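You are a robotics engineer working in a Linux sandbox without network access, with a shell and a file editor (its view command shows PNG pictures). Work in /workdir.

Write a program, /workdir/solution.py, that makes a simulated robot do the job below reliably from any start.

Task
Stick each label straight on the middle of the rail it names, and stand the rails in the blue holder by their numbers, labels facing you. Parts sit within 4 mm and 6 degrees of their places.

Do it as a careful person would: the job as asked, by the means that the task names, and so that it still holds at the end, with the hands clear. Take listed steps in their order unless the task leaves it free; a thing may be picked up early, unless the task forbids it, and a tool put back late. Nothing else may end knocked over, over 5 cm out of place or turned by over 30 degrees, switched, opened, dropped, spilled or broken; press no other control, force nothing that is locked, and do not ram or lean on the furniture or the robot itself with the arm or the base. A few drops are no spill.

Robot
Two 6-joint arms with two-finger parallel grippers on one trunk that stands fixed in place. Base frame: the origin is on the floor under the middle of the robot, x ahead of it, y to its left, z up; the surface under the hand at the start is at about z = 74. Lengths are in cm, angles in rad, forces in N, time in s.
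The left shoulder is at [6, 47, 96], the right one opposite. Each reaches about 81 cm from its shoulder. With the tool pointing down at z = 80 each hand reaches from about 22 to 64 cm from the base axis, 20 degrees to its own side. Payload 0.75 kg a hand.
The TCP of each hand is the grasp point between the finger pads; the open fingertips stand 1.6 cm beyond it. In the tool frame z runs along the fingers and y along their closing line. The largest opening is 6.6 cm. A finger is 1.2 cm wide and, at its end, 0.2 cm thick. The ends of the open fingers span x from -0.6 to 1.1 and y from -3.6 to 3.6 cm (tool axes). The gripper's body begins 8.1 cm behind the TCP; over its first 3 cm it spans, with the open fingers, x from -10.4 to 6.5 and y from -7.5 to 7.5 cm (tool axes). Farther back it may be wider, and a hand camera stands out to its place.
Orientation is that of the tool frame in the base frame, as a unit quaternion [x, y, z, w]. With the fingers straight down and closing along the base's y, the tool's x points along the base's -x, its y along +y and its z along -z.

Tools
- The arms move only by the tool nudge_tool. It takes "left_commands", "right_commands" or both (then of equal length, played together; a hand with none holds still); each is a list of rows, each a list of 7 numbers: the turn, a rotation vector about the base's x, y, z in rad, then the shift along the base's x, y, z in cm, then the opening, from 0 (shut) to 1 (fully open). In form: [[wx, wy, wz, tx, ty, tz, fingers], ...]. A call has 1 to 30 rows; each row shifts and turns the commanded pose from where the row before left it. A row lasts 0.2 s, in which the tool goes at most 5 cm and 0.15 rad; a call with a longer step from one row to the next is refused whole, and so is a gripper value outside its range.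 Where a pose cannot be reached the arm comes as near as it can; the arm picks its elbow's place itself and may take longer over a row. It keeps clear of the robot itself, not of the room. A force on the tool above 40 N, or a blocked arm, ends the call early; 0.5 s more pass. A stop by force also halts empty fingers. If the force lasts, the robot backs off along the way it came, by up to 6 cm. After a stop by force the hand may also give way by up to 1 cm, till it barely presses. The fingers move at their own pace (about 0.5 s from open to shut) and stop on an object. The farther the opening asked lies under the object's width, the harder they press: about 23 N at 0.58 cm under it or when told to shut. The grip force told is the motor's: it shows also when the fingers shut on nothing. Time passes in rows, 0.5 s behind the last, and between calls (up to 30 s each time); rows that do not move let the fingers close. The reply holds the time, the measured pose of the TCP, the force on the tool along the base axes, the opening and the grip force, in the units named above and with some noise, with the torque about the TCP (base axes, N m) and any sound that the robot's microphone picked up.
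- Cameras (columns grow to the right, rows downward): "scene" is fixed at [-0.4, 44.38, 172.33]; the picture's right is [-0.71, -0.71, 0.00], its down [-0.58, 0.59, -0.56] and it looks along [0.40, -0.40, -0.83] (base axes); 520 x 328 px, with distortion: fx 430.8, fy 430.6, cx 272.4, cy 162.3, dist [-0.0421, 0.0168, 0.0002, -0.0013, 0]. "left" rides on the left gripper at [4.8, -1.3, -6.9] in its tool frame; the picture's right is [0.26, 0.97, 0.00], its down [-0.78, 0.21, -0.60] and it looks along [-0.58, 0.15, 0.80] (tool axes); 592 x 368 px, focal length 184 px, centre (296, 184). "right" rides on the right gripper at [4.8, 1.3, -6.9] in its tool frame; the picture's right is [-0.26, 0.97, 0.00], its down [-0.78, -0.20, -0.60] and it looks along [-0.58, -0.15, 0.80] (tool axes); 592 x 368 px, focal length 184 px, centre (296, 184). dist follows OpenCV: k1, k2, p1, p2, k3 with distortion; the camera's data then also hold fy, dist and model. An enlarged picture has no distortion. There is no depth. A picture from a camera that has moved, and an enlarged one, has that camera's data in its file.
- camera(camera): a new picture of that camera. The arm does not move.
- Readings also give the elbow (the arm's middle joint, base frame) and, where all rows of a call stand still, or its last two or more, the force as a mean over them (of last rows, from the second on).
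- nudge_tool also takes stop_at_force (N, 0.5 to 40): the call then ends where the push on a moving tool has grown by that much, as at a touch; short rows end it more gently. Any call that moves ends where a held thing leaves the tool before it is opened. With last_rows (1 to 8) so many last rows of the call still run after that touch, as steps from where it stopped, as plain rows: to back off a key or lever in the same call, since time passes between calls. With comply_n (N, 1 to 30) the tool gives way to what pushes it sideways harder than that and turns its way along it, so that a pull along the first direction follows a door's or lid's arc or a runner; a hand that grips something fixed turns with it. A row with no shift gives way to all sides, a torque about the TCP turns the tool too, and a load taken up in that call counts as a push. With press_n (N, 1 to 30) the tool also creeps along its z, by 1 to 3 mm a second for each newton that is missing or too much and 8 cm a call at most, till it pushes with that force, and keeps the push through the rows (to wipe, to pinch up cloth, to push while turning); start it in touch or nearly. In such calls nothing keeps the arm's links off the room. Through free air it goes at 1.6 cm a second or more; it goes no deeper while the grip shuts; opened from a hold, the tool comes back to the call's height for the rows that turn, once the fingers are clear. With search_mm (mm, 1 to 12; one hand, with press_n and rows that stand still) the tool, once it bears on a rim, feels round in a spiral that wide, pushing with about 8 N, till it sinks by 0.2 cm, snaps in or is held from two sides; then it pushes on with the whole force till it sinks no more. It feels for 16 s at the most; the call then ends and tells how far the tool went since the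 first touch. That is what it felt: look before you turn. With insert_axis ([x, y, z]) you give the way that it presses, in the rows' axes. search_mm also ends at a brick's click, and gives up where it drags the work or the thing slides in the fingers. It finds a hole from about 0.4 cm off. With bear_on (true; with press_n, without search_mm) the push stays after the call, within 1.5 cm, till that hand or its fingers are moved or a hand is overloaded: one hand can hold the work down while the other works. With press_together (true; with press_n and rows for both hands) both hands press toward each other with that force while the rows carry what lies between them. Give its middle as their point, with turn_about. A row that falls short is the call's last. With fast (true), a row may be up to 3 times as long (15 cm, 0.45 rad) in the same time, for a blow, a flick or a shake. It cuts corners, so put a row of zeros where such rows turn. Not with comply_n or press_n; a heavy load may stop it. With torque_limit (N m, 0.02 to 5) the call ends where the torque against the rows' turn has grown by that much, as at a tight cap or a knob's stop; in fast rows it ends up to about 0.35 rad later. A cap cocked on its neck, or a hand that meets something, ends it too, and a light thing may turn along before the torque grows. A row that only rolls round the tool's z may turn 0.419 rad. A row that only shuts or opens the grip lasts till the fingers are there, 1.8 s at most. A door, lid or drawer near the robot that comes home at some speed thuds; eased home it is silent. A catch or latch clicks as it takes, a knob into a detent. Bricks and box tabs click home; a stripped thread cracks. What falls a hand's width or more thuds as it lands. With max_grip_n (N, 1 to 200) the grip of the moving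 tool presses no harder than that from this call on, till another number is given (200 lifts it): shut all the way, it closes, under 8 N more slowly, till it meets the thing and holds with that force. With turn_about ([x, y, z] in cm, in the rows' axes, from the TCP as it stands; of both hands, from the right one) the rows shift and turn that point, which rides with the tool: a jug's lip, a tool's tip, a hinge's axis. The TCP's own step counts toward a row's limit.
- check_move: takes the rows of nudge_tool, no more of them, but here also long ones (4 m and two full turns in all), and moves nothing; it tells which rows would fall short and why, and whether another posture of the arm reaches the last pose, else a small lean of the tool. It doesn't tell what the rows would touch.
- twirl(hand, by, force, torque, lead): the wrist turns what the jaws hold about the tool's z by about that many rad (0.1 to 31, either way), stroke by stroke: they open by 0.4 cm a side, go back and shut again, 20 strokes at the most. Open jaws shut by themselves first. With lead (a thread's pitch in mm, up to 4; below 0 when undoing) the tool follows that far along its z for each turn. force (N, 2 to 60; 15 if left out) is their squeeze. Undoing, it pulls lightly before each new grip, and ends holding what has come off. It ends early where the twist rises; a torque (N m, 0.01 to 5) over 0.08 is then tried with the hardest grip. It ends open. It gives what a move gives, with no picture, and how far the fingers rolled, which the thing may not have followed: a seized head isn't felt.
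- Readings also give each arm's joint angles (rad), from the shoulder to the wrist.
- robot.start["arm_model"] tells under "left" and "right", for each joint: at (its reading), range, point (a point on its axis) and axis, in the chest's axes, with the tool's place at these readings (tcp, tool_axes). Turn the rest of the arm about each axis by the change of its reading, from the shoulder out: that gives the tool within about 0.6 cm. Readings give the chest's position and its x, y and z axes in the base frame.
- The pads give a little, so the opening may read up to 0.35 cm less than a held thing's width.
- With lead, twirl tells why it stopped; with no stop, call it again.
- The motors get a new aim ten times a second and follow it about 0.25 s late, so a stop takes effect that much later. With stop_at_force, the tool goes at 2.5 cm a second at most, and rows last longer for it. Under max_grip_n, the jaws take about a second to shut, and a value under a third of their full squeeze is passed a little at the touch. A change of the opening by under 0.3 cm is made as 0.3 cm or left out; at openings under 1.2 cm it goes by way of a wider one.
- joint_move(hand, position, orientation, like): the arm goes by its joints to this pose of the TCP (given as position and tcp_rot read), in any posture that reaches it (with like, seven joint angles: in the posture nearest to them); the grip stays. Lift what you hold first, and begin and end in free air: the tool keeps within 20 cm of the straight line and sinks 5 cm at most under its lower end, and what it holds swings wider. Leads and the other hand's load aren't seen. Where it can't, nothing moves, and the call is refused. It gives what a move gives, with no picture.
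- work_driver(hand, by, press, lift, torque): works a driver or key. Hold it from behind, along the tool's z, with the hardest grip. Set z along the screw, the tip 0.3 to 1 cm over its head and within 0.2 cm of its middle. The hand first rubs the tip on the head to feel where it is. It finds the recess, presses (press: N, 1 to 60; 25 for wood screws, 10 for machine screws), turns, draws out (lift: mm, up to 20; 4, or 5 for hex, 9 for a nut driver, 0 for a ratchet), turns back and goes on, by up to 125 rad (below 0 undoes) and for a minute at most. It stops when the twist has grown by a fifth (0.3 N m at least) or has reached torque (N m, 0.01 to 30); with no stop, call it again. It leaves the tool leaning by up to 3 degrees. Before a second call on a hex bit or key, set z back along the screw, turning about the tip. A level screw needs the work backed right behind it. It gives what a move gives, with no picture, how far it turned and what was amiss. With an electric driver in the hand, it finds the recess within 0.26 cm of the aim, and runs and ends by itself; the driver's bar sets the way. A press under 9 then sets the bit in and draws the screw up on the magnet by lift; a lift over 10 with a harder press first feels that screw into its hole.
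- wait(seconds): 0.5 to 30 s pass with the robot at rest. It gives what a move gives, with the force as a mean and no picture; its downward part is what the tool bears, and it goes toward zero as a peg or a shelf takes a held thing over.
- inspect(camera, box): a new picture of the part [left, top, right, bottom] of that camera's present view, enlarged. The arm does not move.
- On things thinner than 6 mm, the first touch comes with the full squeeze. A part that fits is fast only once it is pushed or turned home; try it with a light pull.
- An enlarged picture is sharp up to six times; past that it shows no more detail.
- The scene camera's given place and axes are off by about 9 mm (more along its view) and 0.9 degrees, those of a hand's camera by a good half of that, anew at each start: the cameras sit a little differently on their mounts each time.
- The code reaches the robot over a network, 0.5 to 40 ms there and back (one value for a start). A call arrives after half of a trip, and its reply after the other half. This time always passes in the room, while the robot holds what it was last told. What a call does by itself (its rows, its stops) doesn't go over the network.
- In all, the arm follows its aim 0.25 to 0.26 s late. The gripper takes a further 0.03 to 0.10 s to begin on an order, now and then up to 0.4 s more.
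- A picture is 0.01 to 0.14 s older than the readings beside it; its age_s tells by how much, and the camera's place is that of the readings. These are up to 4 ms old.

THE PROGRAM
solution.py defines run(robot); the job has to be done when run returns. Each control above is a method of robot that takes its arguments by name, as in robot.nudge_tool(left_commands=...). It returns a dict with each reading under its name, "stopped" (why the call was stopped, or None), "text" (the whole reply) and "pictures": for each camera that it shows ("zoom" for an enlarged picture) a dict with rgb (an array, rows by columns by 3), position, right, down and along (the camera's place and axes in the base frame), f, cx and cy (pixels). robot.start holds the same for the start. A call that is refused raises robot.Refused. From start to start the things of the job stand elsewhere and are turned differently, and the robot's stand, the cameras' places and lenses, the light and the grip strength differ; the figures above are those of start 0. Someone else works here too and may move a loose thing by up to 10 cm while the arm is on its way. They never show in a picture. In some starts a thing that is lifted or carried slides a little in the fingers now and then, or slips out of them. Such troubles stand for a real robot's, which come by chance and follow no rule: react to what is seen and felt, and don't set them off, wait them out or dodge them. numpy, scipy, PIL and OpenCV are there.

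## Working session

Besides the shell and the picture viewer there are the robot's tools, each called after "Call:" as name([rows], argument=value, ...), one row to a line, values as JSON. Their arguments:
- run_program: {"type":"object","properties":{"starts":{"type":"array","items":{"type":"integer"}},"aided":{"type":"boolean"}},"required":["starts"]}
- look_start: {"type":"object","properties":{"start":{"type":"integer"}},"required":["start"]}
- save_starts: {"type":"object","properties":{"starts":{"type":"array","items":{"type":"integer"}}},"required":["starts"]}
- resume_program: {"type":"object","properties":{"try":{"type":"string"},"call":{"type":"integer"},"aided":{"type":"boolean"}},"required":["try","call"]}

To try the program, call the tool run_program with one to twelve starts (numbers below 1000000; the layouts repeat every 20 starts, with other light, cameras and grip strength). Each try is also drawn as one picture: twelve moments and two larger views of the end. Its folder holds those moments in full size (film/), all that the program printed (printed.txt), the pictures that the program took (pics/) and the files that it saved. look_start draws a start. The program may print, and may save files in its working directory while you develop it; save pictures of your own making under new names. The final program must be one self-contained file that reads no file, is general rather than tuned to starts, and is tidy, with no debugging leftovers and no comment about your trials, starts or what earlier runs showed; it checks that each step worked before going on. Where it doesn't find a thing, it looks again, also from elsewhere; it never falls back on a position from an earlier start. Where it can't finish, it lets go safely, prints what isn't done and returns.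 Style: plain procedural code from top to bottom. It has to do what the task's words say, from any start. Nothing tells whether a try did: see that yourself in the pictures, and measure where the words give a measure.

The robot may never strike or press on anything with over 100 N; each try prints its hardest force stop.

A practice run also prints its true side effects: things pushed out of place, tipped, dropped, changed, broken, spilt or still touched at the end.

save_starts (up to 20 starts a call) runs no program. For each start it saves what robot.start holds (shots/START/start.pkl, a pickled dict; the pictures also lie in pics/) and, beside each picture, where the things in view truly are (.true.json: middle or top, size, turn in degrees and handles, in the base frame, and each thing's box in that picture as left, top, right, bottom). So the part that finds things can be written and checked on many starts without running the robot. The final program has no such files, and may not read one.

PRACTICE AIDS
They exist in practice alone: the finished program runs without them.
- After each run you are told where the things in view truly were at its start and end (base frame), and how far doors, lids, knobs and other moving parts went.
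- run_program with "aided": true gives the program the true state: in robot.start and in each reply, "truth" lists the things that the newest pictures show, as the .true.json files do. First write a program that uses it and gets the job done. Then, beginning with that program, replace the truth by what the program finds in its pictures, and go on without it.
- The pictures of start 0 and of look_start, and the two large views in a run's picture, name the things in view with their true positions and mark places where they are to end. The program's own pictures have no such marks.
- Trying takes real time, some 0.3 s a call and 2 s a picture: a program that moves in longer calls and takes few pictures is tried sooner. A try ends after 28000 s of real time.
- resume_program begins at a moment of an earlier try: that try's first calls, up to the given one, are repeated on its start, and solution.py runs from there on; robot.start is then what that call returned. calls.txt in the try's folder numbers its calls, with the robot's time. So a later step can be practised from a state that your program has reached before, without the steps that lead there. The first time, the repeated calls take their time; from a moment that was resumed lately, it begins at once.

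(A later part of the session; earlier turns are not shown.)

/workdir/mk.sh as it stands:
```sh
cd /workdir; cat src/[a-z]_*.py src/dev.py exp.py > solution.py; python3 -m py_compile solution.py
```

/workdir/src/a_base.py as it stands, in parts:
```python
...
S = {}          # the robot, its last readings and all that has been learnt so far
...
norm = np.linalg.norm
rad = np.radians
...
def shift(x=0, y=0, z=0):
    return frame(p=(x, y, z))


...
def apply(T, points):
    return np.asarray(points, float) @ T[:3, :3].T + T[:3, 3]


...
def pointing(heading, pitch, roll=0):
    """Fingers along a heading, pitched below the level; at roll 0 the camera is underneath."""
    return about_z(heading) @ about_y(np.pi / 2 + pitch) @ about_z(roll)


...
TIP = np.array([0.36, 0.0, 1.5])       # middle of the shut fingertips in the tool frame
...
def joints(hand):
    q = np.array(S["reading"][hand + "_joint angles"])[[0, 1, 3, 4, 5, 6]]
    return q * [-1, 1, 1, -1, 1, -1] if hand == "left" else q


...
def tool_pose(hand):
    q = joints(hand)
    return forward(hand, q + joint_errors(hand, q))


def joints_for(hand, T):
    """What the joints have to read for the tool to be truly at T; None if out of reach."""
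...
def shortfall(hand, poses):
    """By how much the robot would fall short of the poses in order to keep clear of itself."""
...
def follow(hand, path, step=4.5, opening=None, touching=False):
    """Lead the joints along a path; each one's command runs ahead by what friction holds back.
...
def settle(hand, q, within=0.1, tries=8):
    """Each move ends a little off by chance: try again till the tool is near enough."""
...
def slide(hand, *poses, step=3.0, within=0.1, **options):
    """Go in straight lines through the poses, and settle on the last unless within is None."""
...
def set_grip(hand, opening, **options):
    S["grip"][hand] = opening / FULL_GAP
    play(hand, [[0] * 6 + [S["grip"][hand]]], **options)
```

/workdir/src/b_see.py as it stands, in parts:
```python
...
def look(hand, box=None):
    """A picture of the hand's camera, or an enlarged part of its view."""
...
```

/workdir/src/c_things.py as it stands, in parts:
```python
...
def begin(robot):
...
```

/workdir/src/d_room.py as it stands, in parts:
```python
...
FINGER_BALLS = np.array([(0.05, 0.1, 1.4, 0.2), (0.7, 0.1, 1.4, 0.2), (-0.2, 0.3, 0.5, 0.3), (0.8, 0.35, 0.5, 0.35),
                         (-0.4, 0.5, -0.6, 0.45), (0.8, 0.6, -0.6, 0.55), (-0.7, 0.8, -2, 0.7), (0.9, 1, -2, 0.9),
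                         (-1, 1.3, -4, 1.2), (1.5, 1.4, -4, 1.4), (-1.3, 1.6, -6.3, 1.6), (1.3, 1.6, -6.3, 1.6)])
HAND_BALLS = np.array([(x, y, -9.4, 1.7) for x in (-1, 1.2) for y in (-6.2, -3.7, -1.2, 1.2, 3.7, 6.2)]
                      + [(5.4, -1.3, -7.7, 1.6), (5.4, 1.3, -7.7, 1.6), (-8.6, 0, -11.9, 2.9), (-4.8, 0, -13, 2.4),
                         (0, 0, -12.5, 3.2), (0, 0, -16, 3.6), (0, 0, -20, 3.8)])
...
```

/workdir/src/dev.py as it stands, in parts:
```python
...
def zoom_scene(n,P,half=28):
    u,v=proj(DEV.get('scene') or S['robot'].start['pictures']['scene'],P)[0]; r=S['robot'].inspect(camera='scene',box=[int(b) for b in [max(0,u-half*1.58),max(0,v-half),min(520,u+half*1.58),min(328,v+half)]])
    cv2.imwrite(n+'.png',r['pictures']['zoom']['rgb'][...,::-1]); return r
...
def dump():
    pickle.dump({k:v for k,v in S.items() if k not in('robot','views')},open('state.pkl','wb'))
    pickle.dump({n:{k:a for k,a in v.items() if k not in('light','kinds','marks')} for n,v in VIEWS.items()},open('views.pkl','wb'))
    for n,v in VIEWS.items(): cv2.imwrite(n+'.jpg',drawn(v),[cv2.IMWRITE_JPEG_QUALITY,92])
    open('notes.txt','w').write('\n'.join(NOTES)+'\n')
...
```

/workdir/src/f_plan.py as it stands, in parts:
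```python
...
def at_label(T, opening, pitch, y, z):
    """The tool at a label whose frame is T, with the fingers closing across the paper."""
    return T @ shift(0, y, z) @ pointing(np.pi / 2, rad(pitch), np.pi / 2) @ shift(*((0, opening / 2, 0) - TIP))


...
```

```bash
cd /workdir && cat src/f_plan.py src/g_rails.py src/dev.py; cat exp.py; cat ed.py lg2.sh callat.sh crop.py sm3.py
```

```text
# ---------------------------------------------------------------- planning

UP = shift(z=5)
ENOUGH = 0.5        # the least clearance of a planned move that the cameras guide

# Moves with a label.  Each row: opening, pitch in degrees, and the y and z of the fingertip on its glue side.
OVER_RAIL = [(0, 60, -4, 9), (0, 50, 0.3, 5.4), (0, 50, 0.1, 4)]
PEELING_UP, LAID = (0, 50, -0.7, 3.4), [(0, 50, -2.1, 1.2), (0, 50, -1.95, 0.9)]
LETTING_GO = [(1.25, 50, -2.43, 0.5), (2.0, 55, -2.8, 0.4), (3.2, 68, -3.1, 0.4), (4.0, 83, -3.4, 0.4), (4.8, 95, -3.6, 0.6)]
PULLING_OFF = [(4.8, 95, -3.6, 0.2), (6.0, 95, -4.8, 0.35), (6.0, 95, -4.8, 3)]


def laying(z):
    """The row that keeps the held label's far edge at its place while the fingertips sink to z."""
    return 0, 50, 0.022 * z ** 3 - 2.1, z


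def at_label(T, opening, pitch, y, z):
    """The tool at a label whose frame is T, with the fingers closing across the paper."""
    return T @ shift(0, y, z) @ pointing(np.pi / 2, rad(pitch), np.pi / 2) @ shift(*((0, opening / 2, 0) - TIP))


def in_steps(rows):
    """The move from the first row through the others, in steps so small that the arm keeps to it."""
    steps = []
    for a, b in zip(rows, rows[1:]):
        count = int(max(np.abs(np.subtract(b, a)) / (0.41, 6.1, 0.31, 0.31))) + 1
        steps += [(0.4 * round(opening / 0.4), *rest) for opening, *rest in np.linspace(a, b, count + 1)[1:]]
    return steps


def picking(pitch, depth=0.55):
    """The way in under a label's free end, up along the arc that this end describes, and off the liner."""
    c, s = np.cos(rad(pitch)), np.sin(rad(pitch))
    wide = min(max(2.8, 0.4 * round(1.55 / c / 0.4)), 6.4)
    under = min(depth, wide * c - 0.5)
    ends = [(-3.6, 0)] + [(-0.6 - np.sqrt(2.3 ** 2 - z * z), z) for z in np.linspace(0, 1.58, 4)]
    arc = [(y + under * c, z - under * s) for y, z in ends]
    return ([(wide, pitch, -3.6, 4.5)] + [(wide, pitch, *point) for point in arc] + [(1.2, pitch, *arc[-1])],
            [(0, pitch, y, z) for y, z in ((-1.0, 2), (-0.5, 3.5), (0.3, 5), (0, 9))])


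def plan_pick(name):
    """The pitch at which the rail's label can be taken; None if there is none."""
    T, obstacles, short = place("dispenser") @ S["on liner"][name], room(), {}
    for least, pitch in product((0.1, -0.7, -1.5), (65, 60, 70, 55, 75, 50, 45, 80)):
        way_in, peeling = ([at_label(T, *row) for row in part] for part in picking(pitch))
        if (pitch not in short and passable("right", way_in[:-1], obstacles, picking(pitch)[0][0][0], least)
                and passable("right", way_in[-2:] + peeling, obstacles, 0, least)):
            short[pitch] = shortfall("right", [shift(x=-0.3) @ G for G in way_in])
            if short[pitch] == 0:
                break
    say("short", short)  # DEV
    return min(short, key=short.get, default=None)


def can_label(name, T):
    poses = [at_label(T @ ON_FACE, *row) for row in OVER_RAIL[1:2] + LETTING_GO[::2] + PULLING_OFF[1:]]
    return passable("right", poses, room([name]), 2.0, ENOUGH, step=4)


def grasp_pose(along, pitch):
    """The tool in a rail's frame, across its width and leaning toward its lower end."""
    return shift(0, along, 0.45 * abs(np.cos(rad(pitch))) - 0.55) @ pointing(-np.pi / 2, rad(pitch)) @ shift(*-TIP)


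def raising(name, T, twist, drag):
    """Poses of a rail that is tipped up over its lower end, turned by twist and lifted.  With drag,
    that end trails along the table toward the hand."""
    hinge = shift(0, -RAIL_LENGTH[name] / 2, -RAIL_THICKNESS / 2)
    return [shift(z=0.25 * min(a / 20, 1) + max(a - 70, 0) / 10) @ T @ hinge
            @ shift(y=drag * RAIL_LENGTH[name] * (1 - np.cos(rad(a)))) @ about_z(twist * (a / 90) ** (1 + drag))
            @ about_x(rad(a)) @ inv(hinge) for a in range(0, 91, 10)]


def over_pocket(name, height):
    """An upright rail with its lower end this high over the holder's top."""
    return shift(z=HOLDER_HEIGHT - POCKET_FLOOR + height) @ standing(name)


def way_to_holder(name, upright):
    """From upright on the table to over the pocket, coming in from the front."""
    over = over_pocket(name, 2.0)
    return [shift(z=over[2, 3] - upright[2, 3]) @ upright, over @ shift(z=4), over]


def end_grasps(name):
    """The hands and grasps with which the rail can be put in its pocket."""
    found, obstacles = [], room([name])
    for hand, pitch in product(("right", "left"), (65, 55, 75, 85)):
        G = grasp_pose(RAIL_LENGTH[name] / 2 - 2.6, pitch)
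        seated = standing(name) @ G
        if passable(hand, [over_pocket(name, 2.0) @ G, seated, seated @ shift(z=-4)], obstacles, 6.2, 0.1):
            found.append((hand, G))
    return found


def plan_standing(name, T, grasps):
    """Hand, grasp, twist and drag that take a rail lying at T to its pocket; None if there are none."""
    obstacles, total = room([name]), wrap(value("holder")[2] - yaw_of(T[:2, 0]))
    for hand, G in grasps:
        if not passable(hand, [UP @ T @ G, T @ G], obstacles, FULL_GAP, ENOUGH):
            continue
        load = rail_balls(name, inv(G))
        for drag, twist in product((0, 0.5, 1), (total, total / 2)):
            poses = raising(name, T, twist, drag)
            if passable(hand, [R @ G for R in poses + way_to_holder(name, poses[-1])], obstacles, RAIL_WIDTH, 0.4, load, 4):
                return hand, G, twist, drag
    return None


CARRY_GRASPS = [about_z(half_turn) @ grasp_pose(along, pitch)
                for along, pitch in sorted(product((0, 2.5, -2.5, 4, -4), (90, 75, 105, 60, 120)),
                                           key=lambda g: g[0] ** 2 + abs(g[1] - 90) / 3) for half_turn in (0, np.pi)]


def lifting(name, T, hand, G, obstacles, least):
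    """Poses in which a hand lifts a rail from T, drawing it out first if need be; None if it can't."""
    if not passable(hand, [UP @ T @ G, T @ G], obstacles, FULL_GAP, least, step=5):
        return None
    least = min(0.2, room_around(rail_balls(name, T), obstacles).min() - 0.15)
    for out in (0, 2.5, -2.5, 5, -5, 10, -10):
        poses = [UP @ T] if out == 0 else [T @ shift(z=0.6), T @ shift(0, out, 0.6), UP @ T @ shift(y=out)]
        if passable(hand, [R @ G for R in [T] + poses], obstacles, RAIL_WIDTH, least, rail_balls(name, inv(G))):
            return poses
    return None


def ways_to_lift(name, T):
    """All the hands and grasps that lift a rail from T, the roomy ones first."""
    obstacles, found = room([name]), {}
    for least, k, hand in product((0.85, 0.2), range(len(CARRY_GRASPS)), HANDS):
        if (hand, k) not in found and not (hand == "right" and S["label in hand"]):
            if poses := lifting(name, T, hand, CARRY_GRASPS[k], obstacles, least):
                found[hand, k] = poses
    return [(hand, CARRY_GRASPS[k], poses) for (hand, k), poses in found.items()]


def free_places(name):
    """Places on the table with room round the rail, the roomy ones before the holder first."""
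    obstacles, found, handy = room([name]), [], place("holder") @ shift(y=-15)
    for x, y, yaw in product(range(22, 60, 2), range(-54, 40, 3), rad(range(0, 180, 15))):
        T = shift(x, y, value("table")[0] + RAIL_THICKNESS / 2) @ about_z(yaw)
        balls = np.vstack([rail_balls(name, T), rail_balls(name, UP @ T)])
        space = min(room_around(balls, obstacles).min(), on_map("to rim", balls).min() - 1)
        if space > 1.2:
            found.append((norm(T[:2, 3] - handy[:2, 3]) / 7 - min(space, 3.5), T))
    return [T @ about_z(half_turn) for _, T in sorted(found, key=lambda f: f[0]) for half_turn in (0, np.pi)]


def directions(name, T):
    """The frames that a rail at T may be given: a bare rail has no top end yet."""
    return [T] if name in S["on rail"] else [T, T @ about_z(np.pi)]


def plan_carry(name, suits, tries=None):
    """Hand, grasp, lift and goal of the next carry that brings a rail to a place that suits, of which
    only so many are tried; None if there is none."""
    obstacles, places, goals = room([name]), free_places(name), []
    ways = ways_to_lift(name, place(name))
    nudge = shift(0.6, 0.6) @ about_z(0.05)

    def way_to(goal, ways):
        return next(((hand, G, poses, T) for hand, G, poses in ways for T in directions(name, goal)
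                     if passable(hand, [UP @ T @ G, T @ G], obstacles, FULL_GAP, 0.85, step=5)), None)

    for T in places[:tries] if ways else ():
        if all(suits(T @ N) for N in (np.eye(4), nudge, inv(nudge))):
            goals.append(T)
            if plan := way_to(T, ways):
                return plan
            if len(goals) == 25:
                break
    halfway = (plan for T in places if (plan := way_to(T, ways)))
    for plan in islice(halfway, 0, 600 if goals else 0, 7):
        onward = ways_to_lift(name, plan[3])
        if any(way_to(goal, onward) for goal in goals):
            return plan
    return None


# ---------------------------------------------------------------- handling the rails

def check_place(hand, name, planned):
    """Measure a thing that the hand is about to work on; it has to be where the plan has it."""
    if not sight(look(hand), name):
        slide(hand, shift(z=3) @ tool_pose(hand), within=None)
        search(name, [hand] + [other for other in HANDS if other != hand])
    off = difference(planned, place(name))
    say("check", name, off[[0, 1, 5]].round(2))  # DEV
    if S["where"][name] != "table" or norm(off[:2]) > 1.5 or abs(off[5]) > 0.12:
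        raise Trouble(f"the {name} is not where it was")


def check_grip(hand, name):
    if abs(gap(hand) - RAIL_WIDTH) > 0.35:
        if S["where"][name] == hand:
            set_place(name, pose(name))
        S["lost"].add(name)
        raise Trouble(f"the {name} rail is not in the fingers")


def sight_held(hand, name, box=None):
    """Measure how the rail lies in the hand; returns the picture with the rail masked, or None."""
    check_grip(hand, name)
    view = look(hand, box)
    for scale, share in ((1, 0.86), (4, 0.75), (1, 0.6)):
        add_unknown("slip", value("slip") * (0, 1, 1, 1, 0, 0), (0.05, 0.25 * scale, 0.15 * scale, 0.04 * scale, 0.01, 0.01))
        if measure(view, in_sight(view, name, pose(name), model_of(name)), lambda x: inv(mount(hand, x)) @ in_hand(x),
                   ["slip", hand + " camera"], view["hidden"], least=(40, share)):
            cover(view, view["hidden"], apply(inv(mount(hand)) @ in_hand(), corners(shape(name)[0][1])), 2)
            say("slip", value("slip").round(2))  # DEV
            return view
    say("held rail not measured")  # DEV
    return None


def take(hand, name, G):
    """Grip a lying rail across its width."""
    planned = place(name)
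    take_turn(hand)
    set_grip(hand, FULL_GAP)
    travel(hand, UP @ planned @ G)
    check_place(hand, name, planned)
    slide(hand, shift(z=2.4) @ place(name) @ G, within=0.15)
    check_place(hand, name, place(name))
    if not creep(hand, place(name) @ G):
        raise Trouble(f"the fingers met something at the {name} rail")
    set_grip(hand, 0)
    show("shut", hand)  # DEV
    check_grip(hand, name)
    S["where"][name], S["grasp"], S["way"] = hand, G, [place(name)]
    add_unknown("slip", np.zeros(6), np.zeros(6))


def put_down(hand, name, T):
    """Lay the held rail at T, from over it, and let go."""
    sight_held(hand, name)
    slide(hand, shift(z=1.2) @ T @ inv(in_hand()), within=0.25)
    slide(hand, shift(z=0.05) @ T @ inv(in_hand()), step=1.0, within=None)
    check_grip(hand, name)
    set_place(name, pose(name))
    set_grip(hand, FULL_GAP)
    slide(hand, UP @ tool_pose(hand), within=None)
    check_place(hand, name, place(name))


def carry(name, hand, G, lift, goal):
    planned = place(name)
    take(hand, name, G)
    S["way"] += [place(name) @ inv(planned) @ T for T in lift]
    slide(hand, *[T @ G for T in S["way"][1:]], step=2.0, within=None)
    sight_held(hand, name)
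    travel(hand, UP @ goal @ G)
    put_down(hand, name, goal)


def depth_in_pocket(hand, name):
    """Measure the held rail and the holder: how far the rail's lower end is under the holder's top."""
    view = sight_held(hand, name, FINGER_BOX)
    if view is None:
        raise Trouble(f"can't see how the {name} rail lies in the hand")
    refine(view, "holder")
    say("end", apply(inv(over_pocket(name, 0) @ shift(y=-RAIL_LENGTH[name] / 2)) @ pose(name), (0, -RAIL_LENGTH[name] / 2, 0)).round(2), S["reading"][hand + "_ft_force"])  # DEV
    return over_pocket(name, 0)[2, 3] - pose(name)[2, 3]


def insert(hand, name):
    """Line the rail up over its pocket and lower it; where it catches on the rim, lift it and try
    again a little aside."""
    for x, z in ((0, 0), (0, 0), (0, 1), (0, -1), (1, 0), (-1, 0), (1, 1), (-1, -1), (1, -1), (-1, 1)):
        aside = shift(0.45 * x, 0, 0.4 * z)
        for height in (1.2, 0.7):
            slide(hand, over_pocket(name, height) @ aside @ inv(in_hand()), step=1.0, within=0.12 * height)
            depth_in_pocket(hand, name)
        for height in (0.45, 0.2, -0.05):
            slide(hand, over_pocket(name, height) @ aside @ inv(in_hand()), within=None)
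        for depth in (0.9, 2.4, HOLDER_HEIGHT - POCKET_FLOOR):
            slide(hand, over_pocket(name, -depth) @ aside @ inv(in_hand()), step=1.0, within=None)
            if depth_in_pocket(hand, name) < 0.7 * depth - 0.15:
                break
        else:
            return
    raise Trouble(f"the {name} rail won't go into its pocket")


def stand(name, hand, G, twist, drag):
    """Take a rail by its top end, raise it and lower it into its pocket."""
    take(hand, name, G)
    poses = raising(name, place(name), twist, drag)
    S["way"] = poses + way_to_holder(name, poses[-1])
    slide(hand, *[T @ G for T in poses[1:]], step=2.0, within=None)
    depth_in_pocket(hand, name)
    slide(hand, *[T @ inv(in_hand()) for T in way_to_holder(name, poses[-1])], step=2.0, within=None)
    depth_in_pocket(hand, name)
    insert(hand, name)
    set_grip(hand, 6.3)
    S["where"][name] = "holder"
    slide(hand, tool_pose(hand) @ shift(z=-4), within=None)
    if not is_standing(look(hand), name):
        S["lost"].add(name)
        raise Trouble(f"the {name} rail doesn't stand in its pocket")


# ---- development helpers
import pickle
np.set_printoptions(precision=3,suppress=True,linewidth=170)
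VIEWS={}; NOTES=[]; DEV=dict(n=0,tag='',save=True)
def log_view(v):
    DEV['n']+=1; v['name']=n=f"{DEV['n']:03d}{DEV['tag']}"; v['x']=S['x'].copy(); v['index']=dict(S['index']); VIEWS[n]=v
    if DEV['n']>30:
        for k in list(VIEWS)[:-3]: VIEWS[k].pop('light',0); VIEWS[k].pop('kinds',0)
def note(v,model,fit,names,ok):
    what=[n for n in names if n not in HANDS and 'camera' not in n and n!='table'] or ['fingers']
    NOTES.append(f"{v.get('name')} {'+'.join(what)} {'ok' if ok else 'NO'} {fit['count']} {fit['share']:.2f}")
    v.setdefault('marks',[]).append((pixels(v,apply(fit['pose'],model[:,:3])),fit['good'],fit['seen'],ok))
def drawn(v):
    im=v['rgb'][...,::-1].copy()
    for uv,good,seen,ok in v.get('marks',[]):
        for j,u in enumerate(uv):
            col=((0,255,0) if ok else (0,255,255)) if good[j] else (0,0,255) if seen[j] else (255,0,0)
            if np.abs(u).max()<3000: cv2.circle(im,tuple(int(x) for x in u*16),10,col,-1,cv2.LINE_AA,4)
    return im
def proj(pic,P):
    d=np.atleast_2d(P)-pic['position']; z=d@pic['along']
    return np.stack([pic['f']*(d@pic['right'])/z+pic['cx'],pic['f']*(d@pic['down'])/z+pic['cy']],-1)
def zoom_scene(n,P,half=28):
    u,v=proj(DEV.get('scene') or S['robot'].start['pictures']['scene'],P)[0]; r=S['robot'].inspect(camera='scene',box=[int(b) for b in [max(0,u-half*1.58),max(0,v-half),min(520,u+half*1.58),min(328,v+half)]])
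    cv2.imwrite(n+'.png',r['pictures']['zoom']['rgb'][...,::-1]); return r
def truth(name,r=None):
    for t in (r or S['robot'].wait(seconds=.5)).get('truth',[]):
        if t['name']==name: return t
def dump():
    pickle.dump({k:v for k,v in S.items() if k not in('robot','views')},open('state.pkl','wb'))
    pickle.dump({n:{k:a for k,a in v.items() if k not in('light','kinds','marks')} for n,v in VIEWS.items()},open('views.pkl','wb'))
    for n,v in VIEWS.items(): cv2.imwrite(n+'.jpg',drawn(v),[cv2.IMWRITE_JPEG_QUALITY,92])
    open('notes.txt','w').write('\n'.join(NOTES)+'\n')
def say(*a): print(f"[{S['reading']['time']:.0f}s #{DEV['n']}]",*a,file=open('log.txt','a'))
def show(n,h='right'):
    r=S['reading']; say(n,tool_pose(h)[:3,3].round(2),r[h+'_ft_force'],'gap',r[h+'_finger_gap'],r[h+'_grip_force'],r['stopped'] or '',{k:v for k,v in r.items() if 'sound' in k or 'short' in k or 'heard' in k} or '')
def tell(name):
    t=truth(name); say('  truth',name,t and (t['centre'],t['yaw'],t['tilt'],t['foot_top_z']))
def both(n,h='right'):
    if not DEV.get('zoom'): return
    r=S['robot'].inspect(camera=h,box=[196,90,376,202]); k=DEV['z']=DEV.get('z',0)+1
    cv2.imwrite(f'z{k:02d}.png',r['pictures']['zoom']['rgb'][...,::-1]); zoom_scene(f'z{k:02d}s',apply(tool_pose(h),TIP),20); say('zoom',k,n)
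def label_truth(name):
    r=S['robot'].wait(seconds=.5); t=truth(name+' rail label',r); b=truth(name+' rail',r)
    if t and b:
        B=shift(*b['centre'])@about_z(rad(b['yaw'])); say('   TRUE label on rail',apply(inv(B),t['centre']).round(2),t['yaw']-b['yaw'],t['tilt'],t['foot_top_z'],'rail',b['centre'],b['yaw'])
def restore(robot,path):
    S.clear(); S.update(pickle.load(open(f'/workdir/runs/{path}/state.pkl','rb'))); S['robot']=robot; S['reading']=robot.wait(seconds=.5)
    DEV['scene']=robot.camera(camera='scene')['pictures']['scene']
def rail_error(name):
    r=S['robot'].wait(seconds=.5); b=truth(name+' rail',r); t=truth(name+' rail label',r)
    if not (b and t): return ''
    B=inv(place(name)); return 'rail true-est',apply(B,b['centre'])[:2].round(2).tolist(),b['centre'][:2],'label',(apply(B,t['centre'])-apply(B,b['centre'])).round(2).tolist()
def mishap(name):
    say('  reading',S['reading']['stopped'],[S['reading'][h+'_finger_gap'] for h in HANDS])
    DEV['m']=DEV.get('m',0)+1; r=S['robot'].inspect(camera='scene',box=[100,60,480,300]); cv2.imwrite(f"m{DEV['m']}.png",r['pictures']['zoom']['rgb'][...,::-1]); say('  truth',truth(name+' rail',r) and [truth(name+' rail',r)[k] for k in('centre','yaw','tilt')])
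def depth_truth(name):
    t=truth(name+' rail label')
    if t: say('depth',(3-(apply(inv(tool_pose('right')),t['centre'])-TIP)[2]).round(2),(apply(inv(tool_pose('right')),t['centre'])-TIP)[:2].round(2))
def restore_at(robot,path,k,table,labelled):
    restore(robot,path); v=pickle.load(open(f'/workdir/runs/{path}/views.pkl','rb'))[f'{k:03d}']; S['x'][:len(v['x'])]=v['x']
    for n in table: S['where'][n]='table'
    S['on rail']={n:ON_FACE for n in labelled}; S['lost']=set(); S['working']='right'
    for h in HANDS: S['grip'][h]=gap(h)/FULL_GAP; S['lead'][h]=np.zeros(6)
def run(robot):
    restore_at(robot,'044_start76',104,['white','walnut'],['grey','oak','white']); name='white'
    def status(tag):
        say(tag,S['reading']['right_ft_force'],gap('right')); sight_label(name)
    status('start')
    # both tips on the label, drag along
    for depth in (0.05,-0.3):
        T=place(name)@ON_FACE@shift(y=1)
        lead_label(T,[(2.4,90,-1.2,z) for z in (1.5,0.9,0.5)]); lead_label(T,[(2.4,90,-1.2,z) for z in (0.25,depth)],touching=True); status('down')
        lead_label(T,[(2.4,90,y,depth) for y in (-1.4,-1.6,-1.8)],touching=True); status('dragged')
        slide('right',shift(z=1.5)@tool_pose('right'),within=None)
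    # one on the rail and one on the label, shut by 0.4 twice
    for depth in (-0.1,-0.3):
        T=place(name)@ON_FACE@shift(y=1)
        lead_label(T,[(4.8,90,-5,z) for z in (1.5,0.9,0.5)]); lead_label(T,[(4.8,90,-5,z) for z in (0.25,0,depth)],touching=True); status('down')
        for o in (4.4,4.0): set_grip('right',o); status('shut')
        slide('right',shift(z=1.5)@tool_pose('right'),within=None)
    status('end'); dump()
def sub(f,a,b):
    f='/workdir/src/'+f+'.py'; s=open(f).read(); assert s.count(a)==1,(f,a,s.count(a)); open(f,'w').write(s.replace(a,b))
def cut(f,a,b,new):
    f='/workdir/src/'+f+'.py'; s=open(f).read(); i=s.index(a); j=s.index(b,i) if b else len(s); open(f,'w').write(s[:i]+new+s[j:])
bash lg.sh runs/$1 | awk -F'[# ]' -v a=$2 -v b=$3 '/^#/ && ($2>=a && $2<=b)' | sed 's/| dab [-0-9. ]*//g; s/match //' | cut -c1-${4:-150}
# run, view number -> call number
awk -v n=$2 '$4=="camera"||$4=="inspect"{print $1,$2,$4}' runs/$1/calls.txt | awk -v t=$(grep -m1 "#$2\]" runs/$1/log.txt | sed 's/^\[//; s/s .*//') '$2>t-2 && $2<t+2'
import cv2,numpy as np,sys
cols=int(sys.argv[1]); ims=[]
for a in sys.argv[2:]:
    r,ks=a.split(':')
    for k in ks.split(','):
        im=cv2.resize(cv2.imread(f'runs/{r}/{int(k):03d}.jpg')[70:270,170:430],None,fx=1.5,fy=1.5); cv2.putText(im,r[-2:]+'#'+k,(3,14),0,.5,(0,255,255)); ims.append(im)
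ims+=[ims[0]*0]*(-len(ims)%cols)
cv2.imwrite('v/m1.png',np.vstack([np.hstack(ims[k:k+cols]) for k in range(0,len(ims),cols)]))
import sys,re,glob
for pat in sys.argv[1:]:
  for d in sorted(glob.glob(f'runs/{pat}*')):
    try: L=open(d+'/log.txt').read().split('\n')
    except: print(d,'no log'); continue
    print(d[5:]); stage=None
    for l in L:
        if not l: continue
        t,r=l.split(']',1); r=r.strip(); k=t.split('#')[1]; v=re.findall(r'-?\d+\.?\d*',r)
        if r.startswith('pick'): seq=['#'+k,r[5:]]; stage='pick'; n=0; last=''
        if r.startswith('depth'): seq.append('d'+v[0])
        if r.startswith('match') and stage:
            n+=1; last=f'({v[0]},{v[1]})'
            if stage=='go': seq.append(last)
        if r.startswith('tip') and stage=='pick': tip=v[1:3]
        if r.startswith('aim'): stage='go'; seq+=[f'n{n-1}','tip'+'/'.join(tip),last,'|']
        if r.startswith('LABEL'): print('  ',' '.join(seq[:-1]),'=>',*v); stage=None
        if r.startswith('SETBACK'): print('   #'+k,r)
        if r.startswith('held rail not'): print(f'   #{k} unmeasured')
```

View /workdir/start0/pics/000_scene.png

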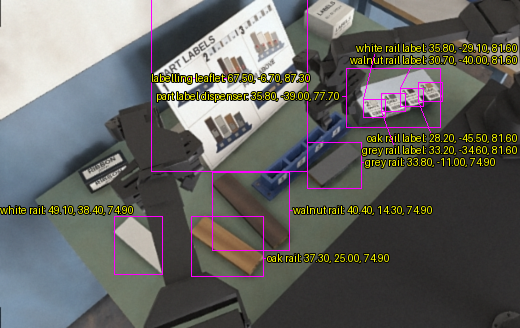

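```bash
cd /workdir && cat sm4.py lg.sh; python3 sm4.py 043 044 | cut -c1-230
```

```text
import sys,re,glob
for pat in sys.argv[1:]:
  for d in sorted(glob.glob(f'runs/{pat}*')):
    try: L=open(d+'/log.txt').read().split('\n')
    except: continue
    stage=None; prev=None
    for l in L:
        if not l: continue
        t,r=l.split(']',1); r=r.strip(); k=t.split('#')[1]; v=[float(x) for x in re.findall(r'-?\d+\.?\d*',r)]
        if r.startswith('pick'): seq=[d[9:]+'#'+k,r[5:]]; stage='pick'
        if r.startswith('depth'): seq.append(f'd{v[0]}')
        if r.startswith('match'): m=v
        if r.startswith('tip') and len(v)>=10:
            mv=0 if prev is None else ((v[5]-prev[0])**2+(v[6]-prev[1])**2)**.5; prev=v[5:7]
            last=f'[t{v[1]:.1f}/{v[2]:.1f} m{m[1]:.2f} L{v[8]:.1f}/{v[9]:.1f} r{mv:.1f}]'
            if stage=='go': seq.append(last)
        if r.startswith('aim'): stage='go'; seq.append(last)
        if r.startswith('LABEL'): print(' '.join(seq)); stage=None
d=${1:-$(ls -d runs/* | tail -1)}; python3 - $d <<'P'
import sys,re
out=[]
for l in open(sys.argv[1]+'/log.txt'):
    l=re.sub(r"\('rail true-est'.*'label',",'',l.rstrip()); t,r=l.split(']',1); r=re.sub(r' +',' ',r)
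    if out and out[-1][0]==t.split('#')[1]: out[-1][1]+=' |'+r
    else: out.append([t.split('#')[1],r])
for n,r in out: print('#'+n,r[:230])
P
cat $d/printed.txt | head -20
start64#26 grey 70 d0.51 [t-1.8/1.1 m0.08 L0.4/1.7 r0.3] [t-2.4/0.3 m0.11 L0.1/1.4 r0.2] [t-2.9/0.8 m-0.12 L0.0/1.7 r0.9] [t-4.3/3.2 m-0.17 L-0.2/0.9 r0.3] [t-3.3/4.2 m-0.17 L-0.2/0.9 r0.3]
start64#56 oak 70 d0.33 [t-1.9/1.1 m0.06 L0.3/1.7 r0.4] [t-2.5/0.3 m0.03 L0.1/1.3 r0.3] [t-2.6/0.8 m-0.01 L0.3/1.6 r1.1] [t-3.8/3.1 m-0.00 L0.0/0.9 r0.2] [t-3.1/3.9 m-0.01 L0.0/0.9 r0.4]
start64#87 white 70 d0.99 [t-1.8/1.1 m-0.11 L0.1/1.9 r0.1] [t-2.3/0.4 m-0.17 L-0.2/1.6 r0.3] [t-2.9/0.7 m-0.33 L-0.1/1.8 r0.6] [t-4.4/2.9 m-0.33 L-0.3/0.9 r0.2] [t-3.4/3.9 m-0.33 L-0.3/0.9 r0.2]
start64#118 walnut 75 d0.56 [t-2.0/1.1 m-0.05 L0.3/1.7 r0.1] [t-2.9/0.4 m-0.07 L-0.1/1.2 r0.0] [t-4.2/0.8 m-0.07 L-0.2/0.9 r0.0] [t-5.5/3.1 m-0.08 L-0.1/0.9 r0.1] [t-3.3/3.9 m-0.12 L-0.1/0.9 r0.1]
start67#28 grey 65 d0.28 [t-2.0/1.1 m-0.08 L0.2/1.7 r0.0] [t-2.5/0.4 m-0.06 L-0.0/1.4 r0.3] [t-2.9/0.7 m-0.14 L0.1/1.5 r1.1] [t-3.9/2.9 m-0.11 L-0.0/0.9 r0.4] [t-3.5/4.3 m-0.10 L-0.1/0.9 r0.0]
start67#59 oak 65 d0.38 [t-1.8/1.1 m0.14 L0.3/1.8 r0.4] [t-2.6/0.3 m-0.17 L0.1/1.4 r0.3] [t-3.7/0.7 m-0.01 L-0.0/1.0 r0.1] [t-5.1/3.0 m-0.01 L-0.0/0.9 r0.2] [t-3.3/4.5 m-0.03 L-0.0/0.9 r0.1]
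start67#88 white 65 d0.13 [t-2.0/1.1 m0.01 L0.5/1.7 r0.2] [t-2.6/0.4 m-0.00 L0.1/1.3 r0.2] [t-3.0/0.8 m-0.14 L0.2/1.6 r1.1] [t-3.8/2.9 m0.01 L0.1/0.9 r0.1] [t-3.5/4.2 m0.02 L-0.0/0.9 r0.0]
start67#117 walnut 65 d0.3 [t-2.0/1.1 m-0.05 L0.2/1.7 r0.2] [t-2.9/0.4 m-0.28 L-0.3/1.4 r0.0] [t-4.2/0.7 m-0.36 L-0.3/0.9 r0.0] [t-5.5/3.0 m-0.28 L-0.3/0.9 r0.3] [t-3.6/4.1 m-0.31 L-0.3/0.9 r0.0]
start69#26 grey 70 d0.59 [t-1.8/1.1 m0.03 L0.3/1.8 r0.4] [t-2.5/0.4 m0.06 L-0.0/1.4 r0.2] [t-2.8/0.8 m-0.00 L0.2/1.7 r0.9] [t-4.4/3.1 m-0.08 L-0.0/1.0 r0.2] [t-3.4/4.3 m-0.08 L-0.0/0.9 r0.0]
start69#56 oak 65 d0.43 [t-2.3/1.1 m-0.07 L0.2/1.6 r0.2] [t-2.8/0.2 m-0.05 L-0.1/1.2 r0.3] [t-3.0/0.8 m-0.16 L0.0/1.5 r1.2] [t-4.1/2.9 m-0.13 L-0.1/0.9 r0.2] [t-3.5/4.1 m-0.16 L-0.1/0.9 r0.1]
start69#84 white 65 d0.31 [t-2.1/1.2 m0.12 L0.3/1.6 r0.4] [t-2.6/0.4 m0.13 L0.1/1.2 r0.3] [t-3.9/0.7 m0.18 L0.1/0.9 r0.0] [t-5.0/3.1 m0.35 L0.1/0.9 r0.2] [t-3.8/4.3 m0.07 L0.1/0.9 r0.0]
start69#117 walnut 65 d0.39 [t-2.1/1.3 m0.08 L0.2/1.8 r0.0] [t-3.0/0.5 m-0.31 L-0.3/1.4 r0.0] [t-3.2/0.8 m-0.34 L-0.3/1.5 r1.2] [t-4.5/2.9 m-0.25 L-0.4/1.0 r0.2] [t-3.7/4.2 m-0.44 L-0.4/0.9 r0.1]
start71#26 grey 65 d0.48 [t-1.9/1.2 m0.21 L0.3/1.7 r0.4] [t-2.5/0.3 m-0.01 L-0.0/1.3 r0.2] [t-2.6/0.8 m-0.06 L0.2/1.6 r1.4] [t-3.3/3.4 m-0.05 L-0.0/0.9 r0.5] [t-3.2/4.1 m-0.05 L-0.0/0.9 r0.1]
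start71#67 oak 65 d0.07 [t-2.0/1.1 m0.03 L0.4/1.7 r0.5] [t-2.5/0.4 m0.03 L0.1/1.4 r0.3] [t-3.6/0.7 m-0.03 L0.1/0.9 r0.3] [t-5.0/3.3 m-0.02 L0.0/0.9 r0.3] [t-3.6/4.1 m-0.03 L-0.0/0.9 r0.1]
start71#103 white 80 d0.5 [t-1.9/1.1 m-0.03 L0.4/1.7 r0.0] [t-2.3/0.4 m-0.01 L0.1/1.4 r0.3] [t-3.0/0.8 m-0.00 L0.0/0.9 r1.0] [t-4.0/3.1 m-0.00 L0.0/0.9 r0.3] [t-3.7/4.1 m-0.01 L0.0/0.9 r0.0]
start71#132 walnut 65 d0.21 [t-1.9/1.0 m0.04 L0.4/1.7 r0.4] [t-2.6/0.4 m0.04 L0.1/1.3 r0.0] [t-3.8/0.8 m0.04 L0.0/0.9 r0.3] [t-4.9/2.9 m-0.03 L0.0/0.9 r0.2] [t-3.3/4.2 m0.01 L0.0/0.9 r0.0]
start70#26 grey 70 d0.88 [t-1.9/1.1 m0.07 L0.1/1.7 r0.2] [t-2.5/0.6 m-0.09 L-0.1/1.5 r0.1] [t-2.8/0.6 m-0.20 L0.0/1.6 r0.8] [t-4.0/3.2 m-0.09 L-0.1/0.9 r0.2] [t-3.5/4.1 m-0.07 L0.0/0.9 r0.0]
start70#61 oak 70 d0.93 [t-2.1/1.2 m0.15 L0.2/1.8 r0.1] [t-2.5/0.6 m0.13 L0.1/1.5 r0.0] [t-2.8/0.7 m0.03 L0.2/1.7 r0.9] [t-4.1/3.1 m0.04 L0.0/0.9 r0.1] [t-3.1/3.8 m0.04 L0.1/0.9 r0.0]
start70#94 white 70 d0.75 [t-2.1/1.2 m0.05 L0.3/1.7 r0.1] [t-2.6/0.7 m0.04 L0.1/1.4 r0.1] [t-3.7/0.8 m0.08 L0.0/0.9 r0.1] [t-5.1/2.9 m-0.01 L0.0/0.9 r0.0] [t-3.1/4.0 m-0.03 L0.0/0.9 r0.2]
start70#128 walnut 70 d1.56 [t-1.3/1.1 m0.25 L0.6/1.9 r0.4] [t-1.4/0.6 m0.29 L0.5/1.8 r0.3] [t-2.4/0.7 m0.29 L0.4/1.8 r0.1] [t-3.4/3.1 m0.50 L0.2/0.9 r0.0] [t-4.0/4.2 m0.20 L0.2/0.9 r0.0]
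start72#26 grey 65 d0.91 [t-1.7/1.1 m-0.01 L0.2/1.9 r0.0] [t-2.2/0.5 m-0.02 L0.1/1.6 r0.0] [t-2.9/0.8 m-0.03 L0.1/1.6 r0.6] [t-4.1/3.0 m-0.00 L0.0/0.9 r0.1] [t-3.3/4.0 m-0.02 L0.0/0.9 r0.1]
start72#88 white 65 d0.93 [t-1.7/0.8 m-0.00 L0.2/1.7 r0.1] [t-1.9/0.5 m0.34 L0.3/1.6 r0.2] [t-3.2/0.9 m-0.35 L-0.2/1.9 r0.0] [t-4.3/3.1 m-0.27 L-0.3/0.9 r0.0] [t-3.6/4.2 m-0.28 L-0.3/0.9 r0.2]
start73#26 grey 65 d0.74 [t-2.2/1.1 m-0.19 L0.1/1.7 r0.1] [t-2.8/0.5 m-0.19 L-0.1/1.4 r0.1] [t-2.9/0.7 m-0.26 L-0.1/1.5 r0.9] [t-3.9/3.1 m-0.24 L-0.2/0.9 r0.3] [t-3.4/4.1 m-0.23 L-0.2/0.9 r0.0]
start73#57 oak 65 d0.83 [t-1.9/1.0 m0.01 L0.3/1.7 r0.2] [t-2.4/0.5 m-0.02 L0.1/1.4 r0.1] [t-2.6/0.7 m-0.06 L0.2/1.6 r0.7] [t-3.9/2.9 m-0.05 L-0.1/0.9 r0.1] [t-3.2/4.2 m-0.06 L-0.0/0.9 r0.4]
start73#87 white 65 d0.66 [t-2.2/1.1 m-0.15 L0.1/1.7 r0.2] [t-2.6/0.6 m-0.14 L-0.0/1.4 r0.1] [t-3.9/0.6 m-0.18 L-0.3/0.9 r0.2] [t-5.1/3.0 m-0.20 L-0.3/0.9 r0.3] [t-3.3/4.3 m-0.21 L-0.3/0.9 r0.2]
start73#117 walnut 65 d0.89 [t-1.9/1.1 m0.09 L0.3/1.7 r0.1] [t-2.4/0.5 m0.10 L-0.0/1.4 r0.0] [t-2.7/0.9 m-0.02 L0.1/1.7 r1.1] [t-3.7/3.2 m-0.01 L-0.0/0.9 r0.1] [t-3.2/4.1 m-0.01 L-0.0/0.9 r0.1]
start74#85 oak 65 d0.68 [t-1.9/1.1 m0.15 L0.4/1.7 r0.4] [t-2.3/0.7 m0.12 L0.2/1.5 r0.0] [t-3.5/0.7 m0.08 L0.1/1.0 r0.1] [t-4.5/2.8 m0.07 L0.1/0.9 r0.0] [t-3.2/4.0 m0.06 L0.1/0.9 r0.0]
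start74#117 white 70 d0.54 [t-2.2/1.1 m-0.10 L0.1/1.7 r0.2] [t-2.6/0.7 m-0.11 L-0.1/1.5 r0.0] [t-3.7/0.7 m-0.17 L-0.2/0.9 r0.1] [t-5.0/2.7 m-0.17 L-0.1/0.9 r0.1] [t-3.5/4.2 m-0.19 L-0.2/0.9 r0.1]
start74#149 walnut 65 d0.67 [t-2.2/1.1 m-0.14 L0.0/1.7 r0.1] [t-2.6/0.7 m-0.18 L-0.1/1.5 r0.1] [t-3.4/0.6 m-0.22 L-0.2/1.0 r0.1] [t-4.8/3.0 m-0.22 L-0.3/0.9 r0.1] [t-3.4/4.1 m-0.22 L-0.2/0.9 r0.1]
start75#26 grey 65 d0.58 [t-2.0/1.1 m0.02 L0.3/1.7 r0.1] [t-2.5/0.4 m0.03 L0.1/1.3 r0.1] [t-3.0/0.7 m-0.15 L-0.1/0.9 r0.9] [t-4.2/2.9 m-0.04 L-0.1/0.9 r0.2] [t-3.3/4.4 m-0.03 L-0.1/0.9 r0.1]
start76#26 grey 70 d0.5 [t-2.1/1.1 m-0.12 L0.2/1.7 r0.1] [t-2.6/0.6 m-0.19 L-0.1/1.5 r0.1] [t-3.0/0.6 m-0.21 L-0.0/1.5 r0.6] [t-4.0/2.9 m-0.20 L-0.2/0.9 r0.1] [t-3.2/4.2 m-0.20 L-0.2/0.9 r0.1]
start76#55 oak 65 d0.33 [t-2.0/1.1 m0.09 L0.3/1.7 r0.3] [t-2.4/0.6 m0.06 L0.1/1.4 r0.0] [t-2.7/0.6 m-0.02 L0.0/0.9 r0.6] [t-4.5/3.0 m-0.00 L0.0/0.9 r0.4] [t-3.2/4.4 m-0.02 L0.0/0.9 r0.2]
start76#88 white 70 d1.0 [t-1.5/1.0 m0.25 L0.5/1.9 r0.2] [t-1.9/0.6 m0.24 L0.2/1.6 r0.0] [t-2.6/0.6 m1.00 L1.0/0.9 r0.5] [t-3.8/2.9 m1.00 L0.9/0.9 r0.3] [t-3.4/4.1 m0.99 L1.0/0.9 r0.4]
start76#130 walnut 70 d0.87 [t-1.9/1.0 m-0.05 L0.3/1.8 r0.3] [t-2.1/0.5 m0.08 L0.2/1.5 r0.1] [t-2.6/0.7 m-0.00 L0.2/1.6 r0.4] [t-3.6/3.1 m0.14 L0.1/0.9 r0.1] [t-3.5/4.0 m0.15 L0.1/0.9 r0.1]
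```

```bash
cd /workdir && rm -rf src_old4 && cp -r src src_old4 && cat > exp.py <<'E'
def run(robot):
    begin(robot)
    T=shift(34,0,88)
    def go(h,G):
        q=joints_for(h,G); follow(h,list(np.linspace(joints(h),q,12)[1:])); settle(h,q,0.2)
    go('right',at_label(T,0,50,-2.1,1.5))
    print('right',joints('right'))
    def pin(heading,pitch,roll,y=2.0): return T@shift(0,y,0)@pointing(rad(-90+heading),rad(pitch),rad(roll))@shift(*-TIP)
    set_grip('right',0); set_grip('left',0)
    go('left',shift(y=10,z=3)@pin(0,50,0))
    def balls(G):
        b=np.vstack([FINGER_BALLS,FINGER_BALLS*(1,-1,1,1),HAND_BALLS]); b[:,:3]=apply(G,b[:,:3]); return b
    R=balls(tool_pose('right'))
    for heading in (0,30,60,-30):
      for roll in (0,-90,90):
        out=[]
        for pitch in (35,45,55,65):
            G=pin(heading,pitch,roll); L=balls(G)
            d=(norm(L[:,None,:3]-R[:,:3],axis=2)-L[:,3:]-R[:,3])
            q=joints_for('left',G)
            out.append(f"{pitch}: d{d.min():.1f}/{d[24:].min():.1f} s{shortfall('left',[G@shift(z=-8),G@shift(z=-4),G]):.1f} w{-1 if q is None else q[4]:.2f}")
        print(heading,roll,' | '.join(out))
    G=pin(0,45,0); slide('left',G); print(tool_pose('left')[:3,3]-G[:3,3],S['reading']['text'][:400])
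    zoom_scene('z',T[:3,3],60); look('right'); look('left'); dump()
E
bash mk.sh
```

```text
(no output)
```

Call:
run_program(starts=[0])

```text
start 0: the program ran to its end; ended at 16 s after 60 calls; force stops 0; side effects: none; picture: runs/046_start0/film.png
truly, at the start (base frame, cm): walnut rail middle [40.4, 14.3, 74.9], turned -94.0 degrees; walnut rail label middle [30.7, -40.0, 81.6], turned -115.0 degrees; white rail middle [49.1, 38.4, 74.9], turned -83.0 degrees; white rail label middle [35.8, -29.1, 81.6], turned -115.0 degrees; oak rail middle [37.3, 25.0, 74.9], turned -81.0 degrees; oak rail label middle [28.2, -45.5, 81.6], turned -115.0 degrees; grey rail middle [33.8, -11.0, 74.9], turned -5.0 degrees; grey rail label middle [33.2, -34.6, 81.6], turned -115.0 degrees; labelling leaflet middle [67.5, -6.7, 87.3], turned -85.0 degrees; part label dispenser middle [35.8, -39.0, 77.7], turned -115.0 degrees
truly, at the end (base frame, cm): walnut rail middle [40.4, 14.3, 74.9], turned -94.0 degrees; walnut rail label middle [30.7, -40.0, 81.6], turned -115.0 degrees; white rail middle [49.1, 38.4, 74.9], turned -83.0 degrees; white rail label middle [35.8, -29.1, 81.6], turned -115.0 degrees; oak rail middle [37.3, 25.0, 74.9], turned -81.0 degrees; oak rail label middle [28.2, -45.5, 81.6], turned -115.0 degrees; grey rail middle [33.8, -11.0, 74.9], turned -5.0 degrees; grey rail label middle [33.2, -34.6, 81.6], turned -115.0 degrees; labelling leaflet middle [67.5, -6.7, 87.3], turned -85.0 degrees; part label dispenser middle [35.8, -39.0, 77.7], turned -115.0 degrees
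right [0.831 0.379 1.751 0.831 0.628 0.239]
0 0 35: d3.8/7.7 s0.0 w0.62 | 45: d3.7/5.1 s0.0 w0.58 | 55: d2.5/2.5 s0.0 w0.65 | 65: d-0.1/-0.1 s0.0 w0.82
0 -90 35: d3.9/8.6 s0.0 w0.63 | 45: d3.9/6.4 s0.0 w0.58 | 55: d3.8/4.2 s0.0 w0.65 | 65: d2.1/2.1 s0.0 w0.81
0 90 35: d3.9/8.6 s0.0 w0.62 | 45: d3.9/6.4 sinf w-1.00 | 55: d3.8/4.2 s0.0 w0.64 | 65: d2.1/2.1 s0.0 w0.80
30 0 35: d3.7/7.0 s3.6 w0.21 | 45: d3.7/4.7 s0.0 w0.10 | 55: d2.4/2.4 s0.0 w0.38 | 65: d0.1/0.1 s0.0 w0.67
30 -90 35: d3.8/7.7 s0.0 w0.23 | 45: d3.7/5.7 s0.0 w0.09 | 55: d3.6/3.7 s0.0 w0.37 | 65: d1.8/1.8 s0.0 w0.66
30 90 35: d3.8/7.6 s0.0 w0.22 | 45: d3.8/5.5 s0.0 w0.08 | 55: d3.4/3.4 s0.0 w0.37 | 65: d1.6/1.6 s0.0 w0.66
60 0 35: d3.6/5.6 s0.0 w0.56 | 45: d3.5/3.7 s0.0 w0.51 | 55: d2.3/2.3 s0.0 w0.60 | 65: d1.0/1.0 s0.0 w0.79
60 -90 35: d3.5/5.9 s0.0 w0.56 | 45: d3.4/4.4 sinf w-1.00 | 55: d2.9/2.9 s0.0 w0.59 | 65: d1.9/1.9 s0.0 w0.77
60 90 35: d3.5/5.9 s0.0 w0.57 | 45: d3.4/4.1 s0.0 w0.52 | 55: d2.5/2.5 s0.0 w0.60 | 65: d1.5/1.5 s0.0 w0.78
-30 0 35: d3.7/7.0 s0.0 w1.13 | 45: d3.7/4.7 s0.0 w1.08 | 55: d2.5/2.5 s0.0 w1.08 | 65: d0.1/0.1 s0.0 w1.11
-30 -90 35: d3.8/7.5 s0.0 w1.14 | 45: d3.8/5.4 s0.0 w1.09 | 55: d3.4/3.4 s0.0 w1.08 | 65: d1.6/1.6 s0.0 w1.12
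-30 90 35: d3.8/7.7 s0.0 w1.13 | 45: d3.7/5.6 s0.0 w1.08 | 55: d3.6/3.7 sinf w-1.00 | 65: d1.9/1.9 s0.0 w1.10
[ 0.07  -0.099  0.035] time: 16.1
left_position: [34.09, 2.68, 89.35]
left_tcp_rot: [0.654, 0.651, -0.272, 0.274]
left_ft_force: [5.4, -5.5, -3.5]
left_torque: [0.03, -0.01, -0.09]
left_finger_gap: 0.0
left_grip_force: 18.0
left_joint angles: [0.82, 0.398, 0.0, 1.815, 1.094, 0.578, -1.604]
left_elbow: [17.69, 34.49, 121.29]
right_position: [34.23, -3.03, 90.6]
right_tcp_rot: [0.002, 0.94, 0.342, 0.0]
right_ft_force: [2.
```

```bash
cd /workdir && python3 -c "
import cv2,numpy as np
d='runs/046_start0/'
ims=[cv2.resize(cv2.imread(d+f),(520,324)) for f in ('z.png','001.jpg','002.jpg')]
cv2.imwrite('v/m1.png',np.hstack(ims))"; cat an18.py; cat off.py
```

```text
from an16 import *
from multiprocessing import Pool
import off; off.shortfall=lambda *a:0; off.say=lambda *a:0
def sim(n,perturb=0):
    loadsv(20+n%20); log=[]; extra=[]; t0=time.time(); im0=None
    rng=np.random.default_rng(n)
    if n>=20:
        for name in RAIL_LENGTH:
            v=value(name).copy()
            for _ in range(100):
                a=rng.uniform(0,6.3); r=rng.uniform(3,10); value(name)[:]=v+[r*np.cos(a),r*np.sin(a),rng.uniform(-.5,.5)]
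                b=rail_balls(name,place(name))
                if room_around(b,room([name])).min()>.7 and on_map('to rim',b).min()>1: break
            else: value(name)[:]=v
    x0=S['x'].copy(); todo=list(RAIL_LENGTH); fails=0
    log.append(str([plan_pick(k) for k in S['on liner']]))
    while todo and fails<len(todo):
        name=todo[0]; gs=end_grasps(name); s=name[:3]+':'
        both=lambda T: can_label(name,T) and plan_standing(name,T,gs)
        lab=lambda T: can_label(name,T); st=lambda T: plan_standing(name,T,gs); labelled=name in S['on rail']
        for k in range(6):
            if labelled:
                if p:=st(place(name)): s+='*'+p[0][0]+str(p[3]); S['where'][name]='holder'; todo.pop(0); fails=0; break
                p=plan_carry(name,st,None)
            else:
                Ts=directions(name,place(name))
                T=next((T for T in Ts if both(T)),None); p=None
                if T is None and not (p:=plan_carry(name,both,800)): T=next((T for T in Ts if lab(T)),None)
                if T is not None: set_place(name,T); labelled=True; S['on rail'][name]=ON_FACE; s+='#'; continue
                p=p or plan_carry(name,lab)
            if not p: s+='NONE'; todo.append(todo.pop(0)); fails+=1; break
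            s+=p[0][0].upper()+('d' if len(p[2])>1 else ''); set_place(name,p[3]); extra.append((name,p[3]))
        log.append(s)
    S['x'][:len(x0)]=x0; S['where']={k:'table' for k in S['where']}
    im=plan_img(extra); cv2.putText(im,str(n),(5,20),0,.7,(0,255,255),2)
    return f"{n} {' '.join(log)} {'FAILED' if todo else ''} {time.time()-t0:.0f}s",im
if __name__=='__main__':
    cv2.setNumThreads(0)
    with Pool() as p: R=p.map(sim,range(int(sys.argv[1]),int(sys.argv[2])),1)
    for s,_ in R: print(s)
    montage([r[1] for r in R],4,.75)
import glob,sys,pickle,time
exec(''.join(open(f).read() for f in sorted(glob.glob('/workdir/src/[a-z]_*.py'))+['/workdir/src/dev.py']))
def load(run):
    S.clear(); S.update(pickle.load(open(f'/workdir/runs/{run}/state.pkl','rb')))
    V=pickle.load(open(f'/workdir/runs/{run}/views.pkl','rb'))
    for k,v in V.items(): v['light']=cv2.GaussianBlur(v['rgb'].astype(np.float32),(0,0),.7)+12; v['name']=k
    return V
def montage(ims,cols,scale=1,out='v/m1.png'):
    ims=[cv2.resize(i,None,fx=scale,fy=scale,interpolation=cv2.INTER_AREA) for i in ims]; h=max(i.shape[0] for i in ims); w=max(i.shape[1] for i in ims)
    M=np.zeros((h*((len(ims)+cols-1)//cols),w*cols,3),np.uint8)
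    for k,i in enumerate(ims): M[k//cols*h:k//cols*h+i.shape[0],k%cols*w:k%cols*w+i.shape[1]]=i
    cv2.imwrite(out,M)
PAL=np.array([(60,160,60),(30,50,110),(255,255,255),(0,160,255),(130,130,130),(255,60,0),(200,0,200),(0,0,0)],np.uint8)
```

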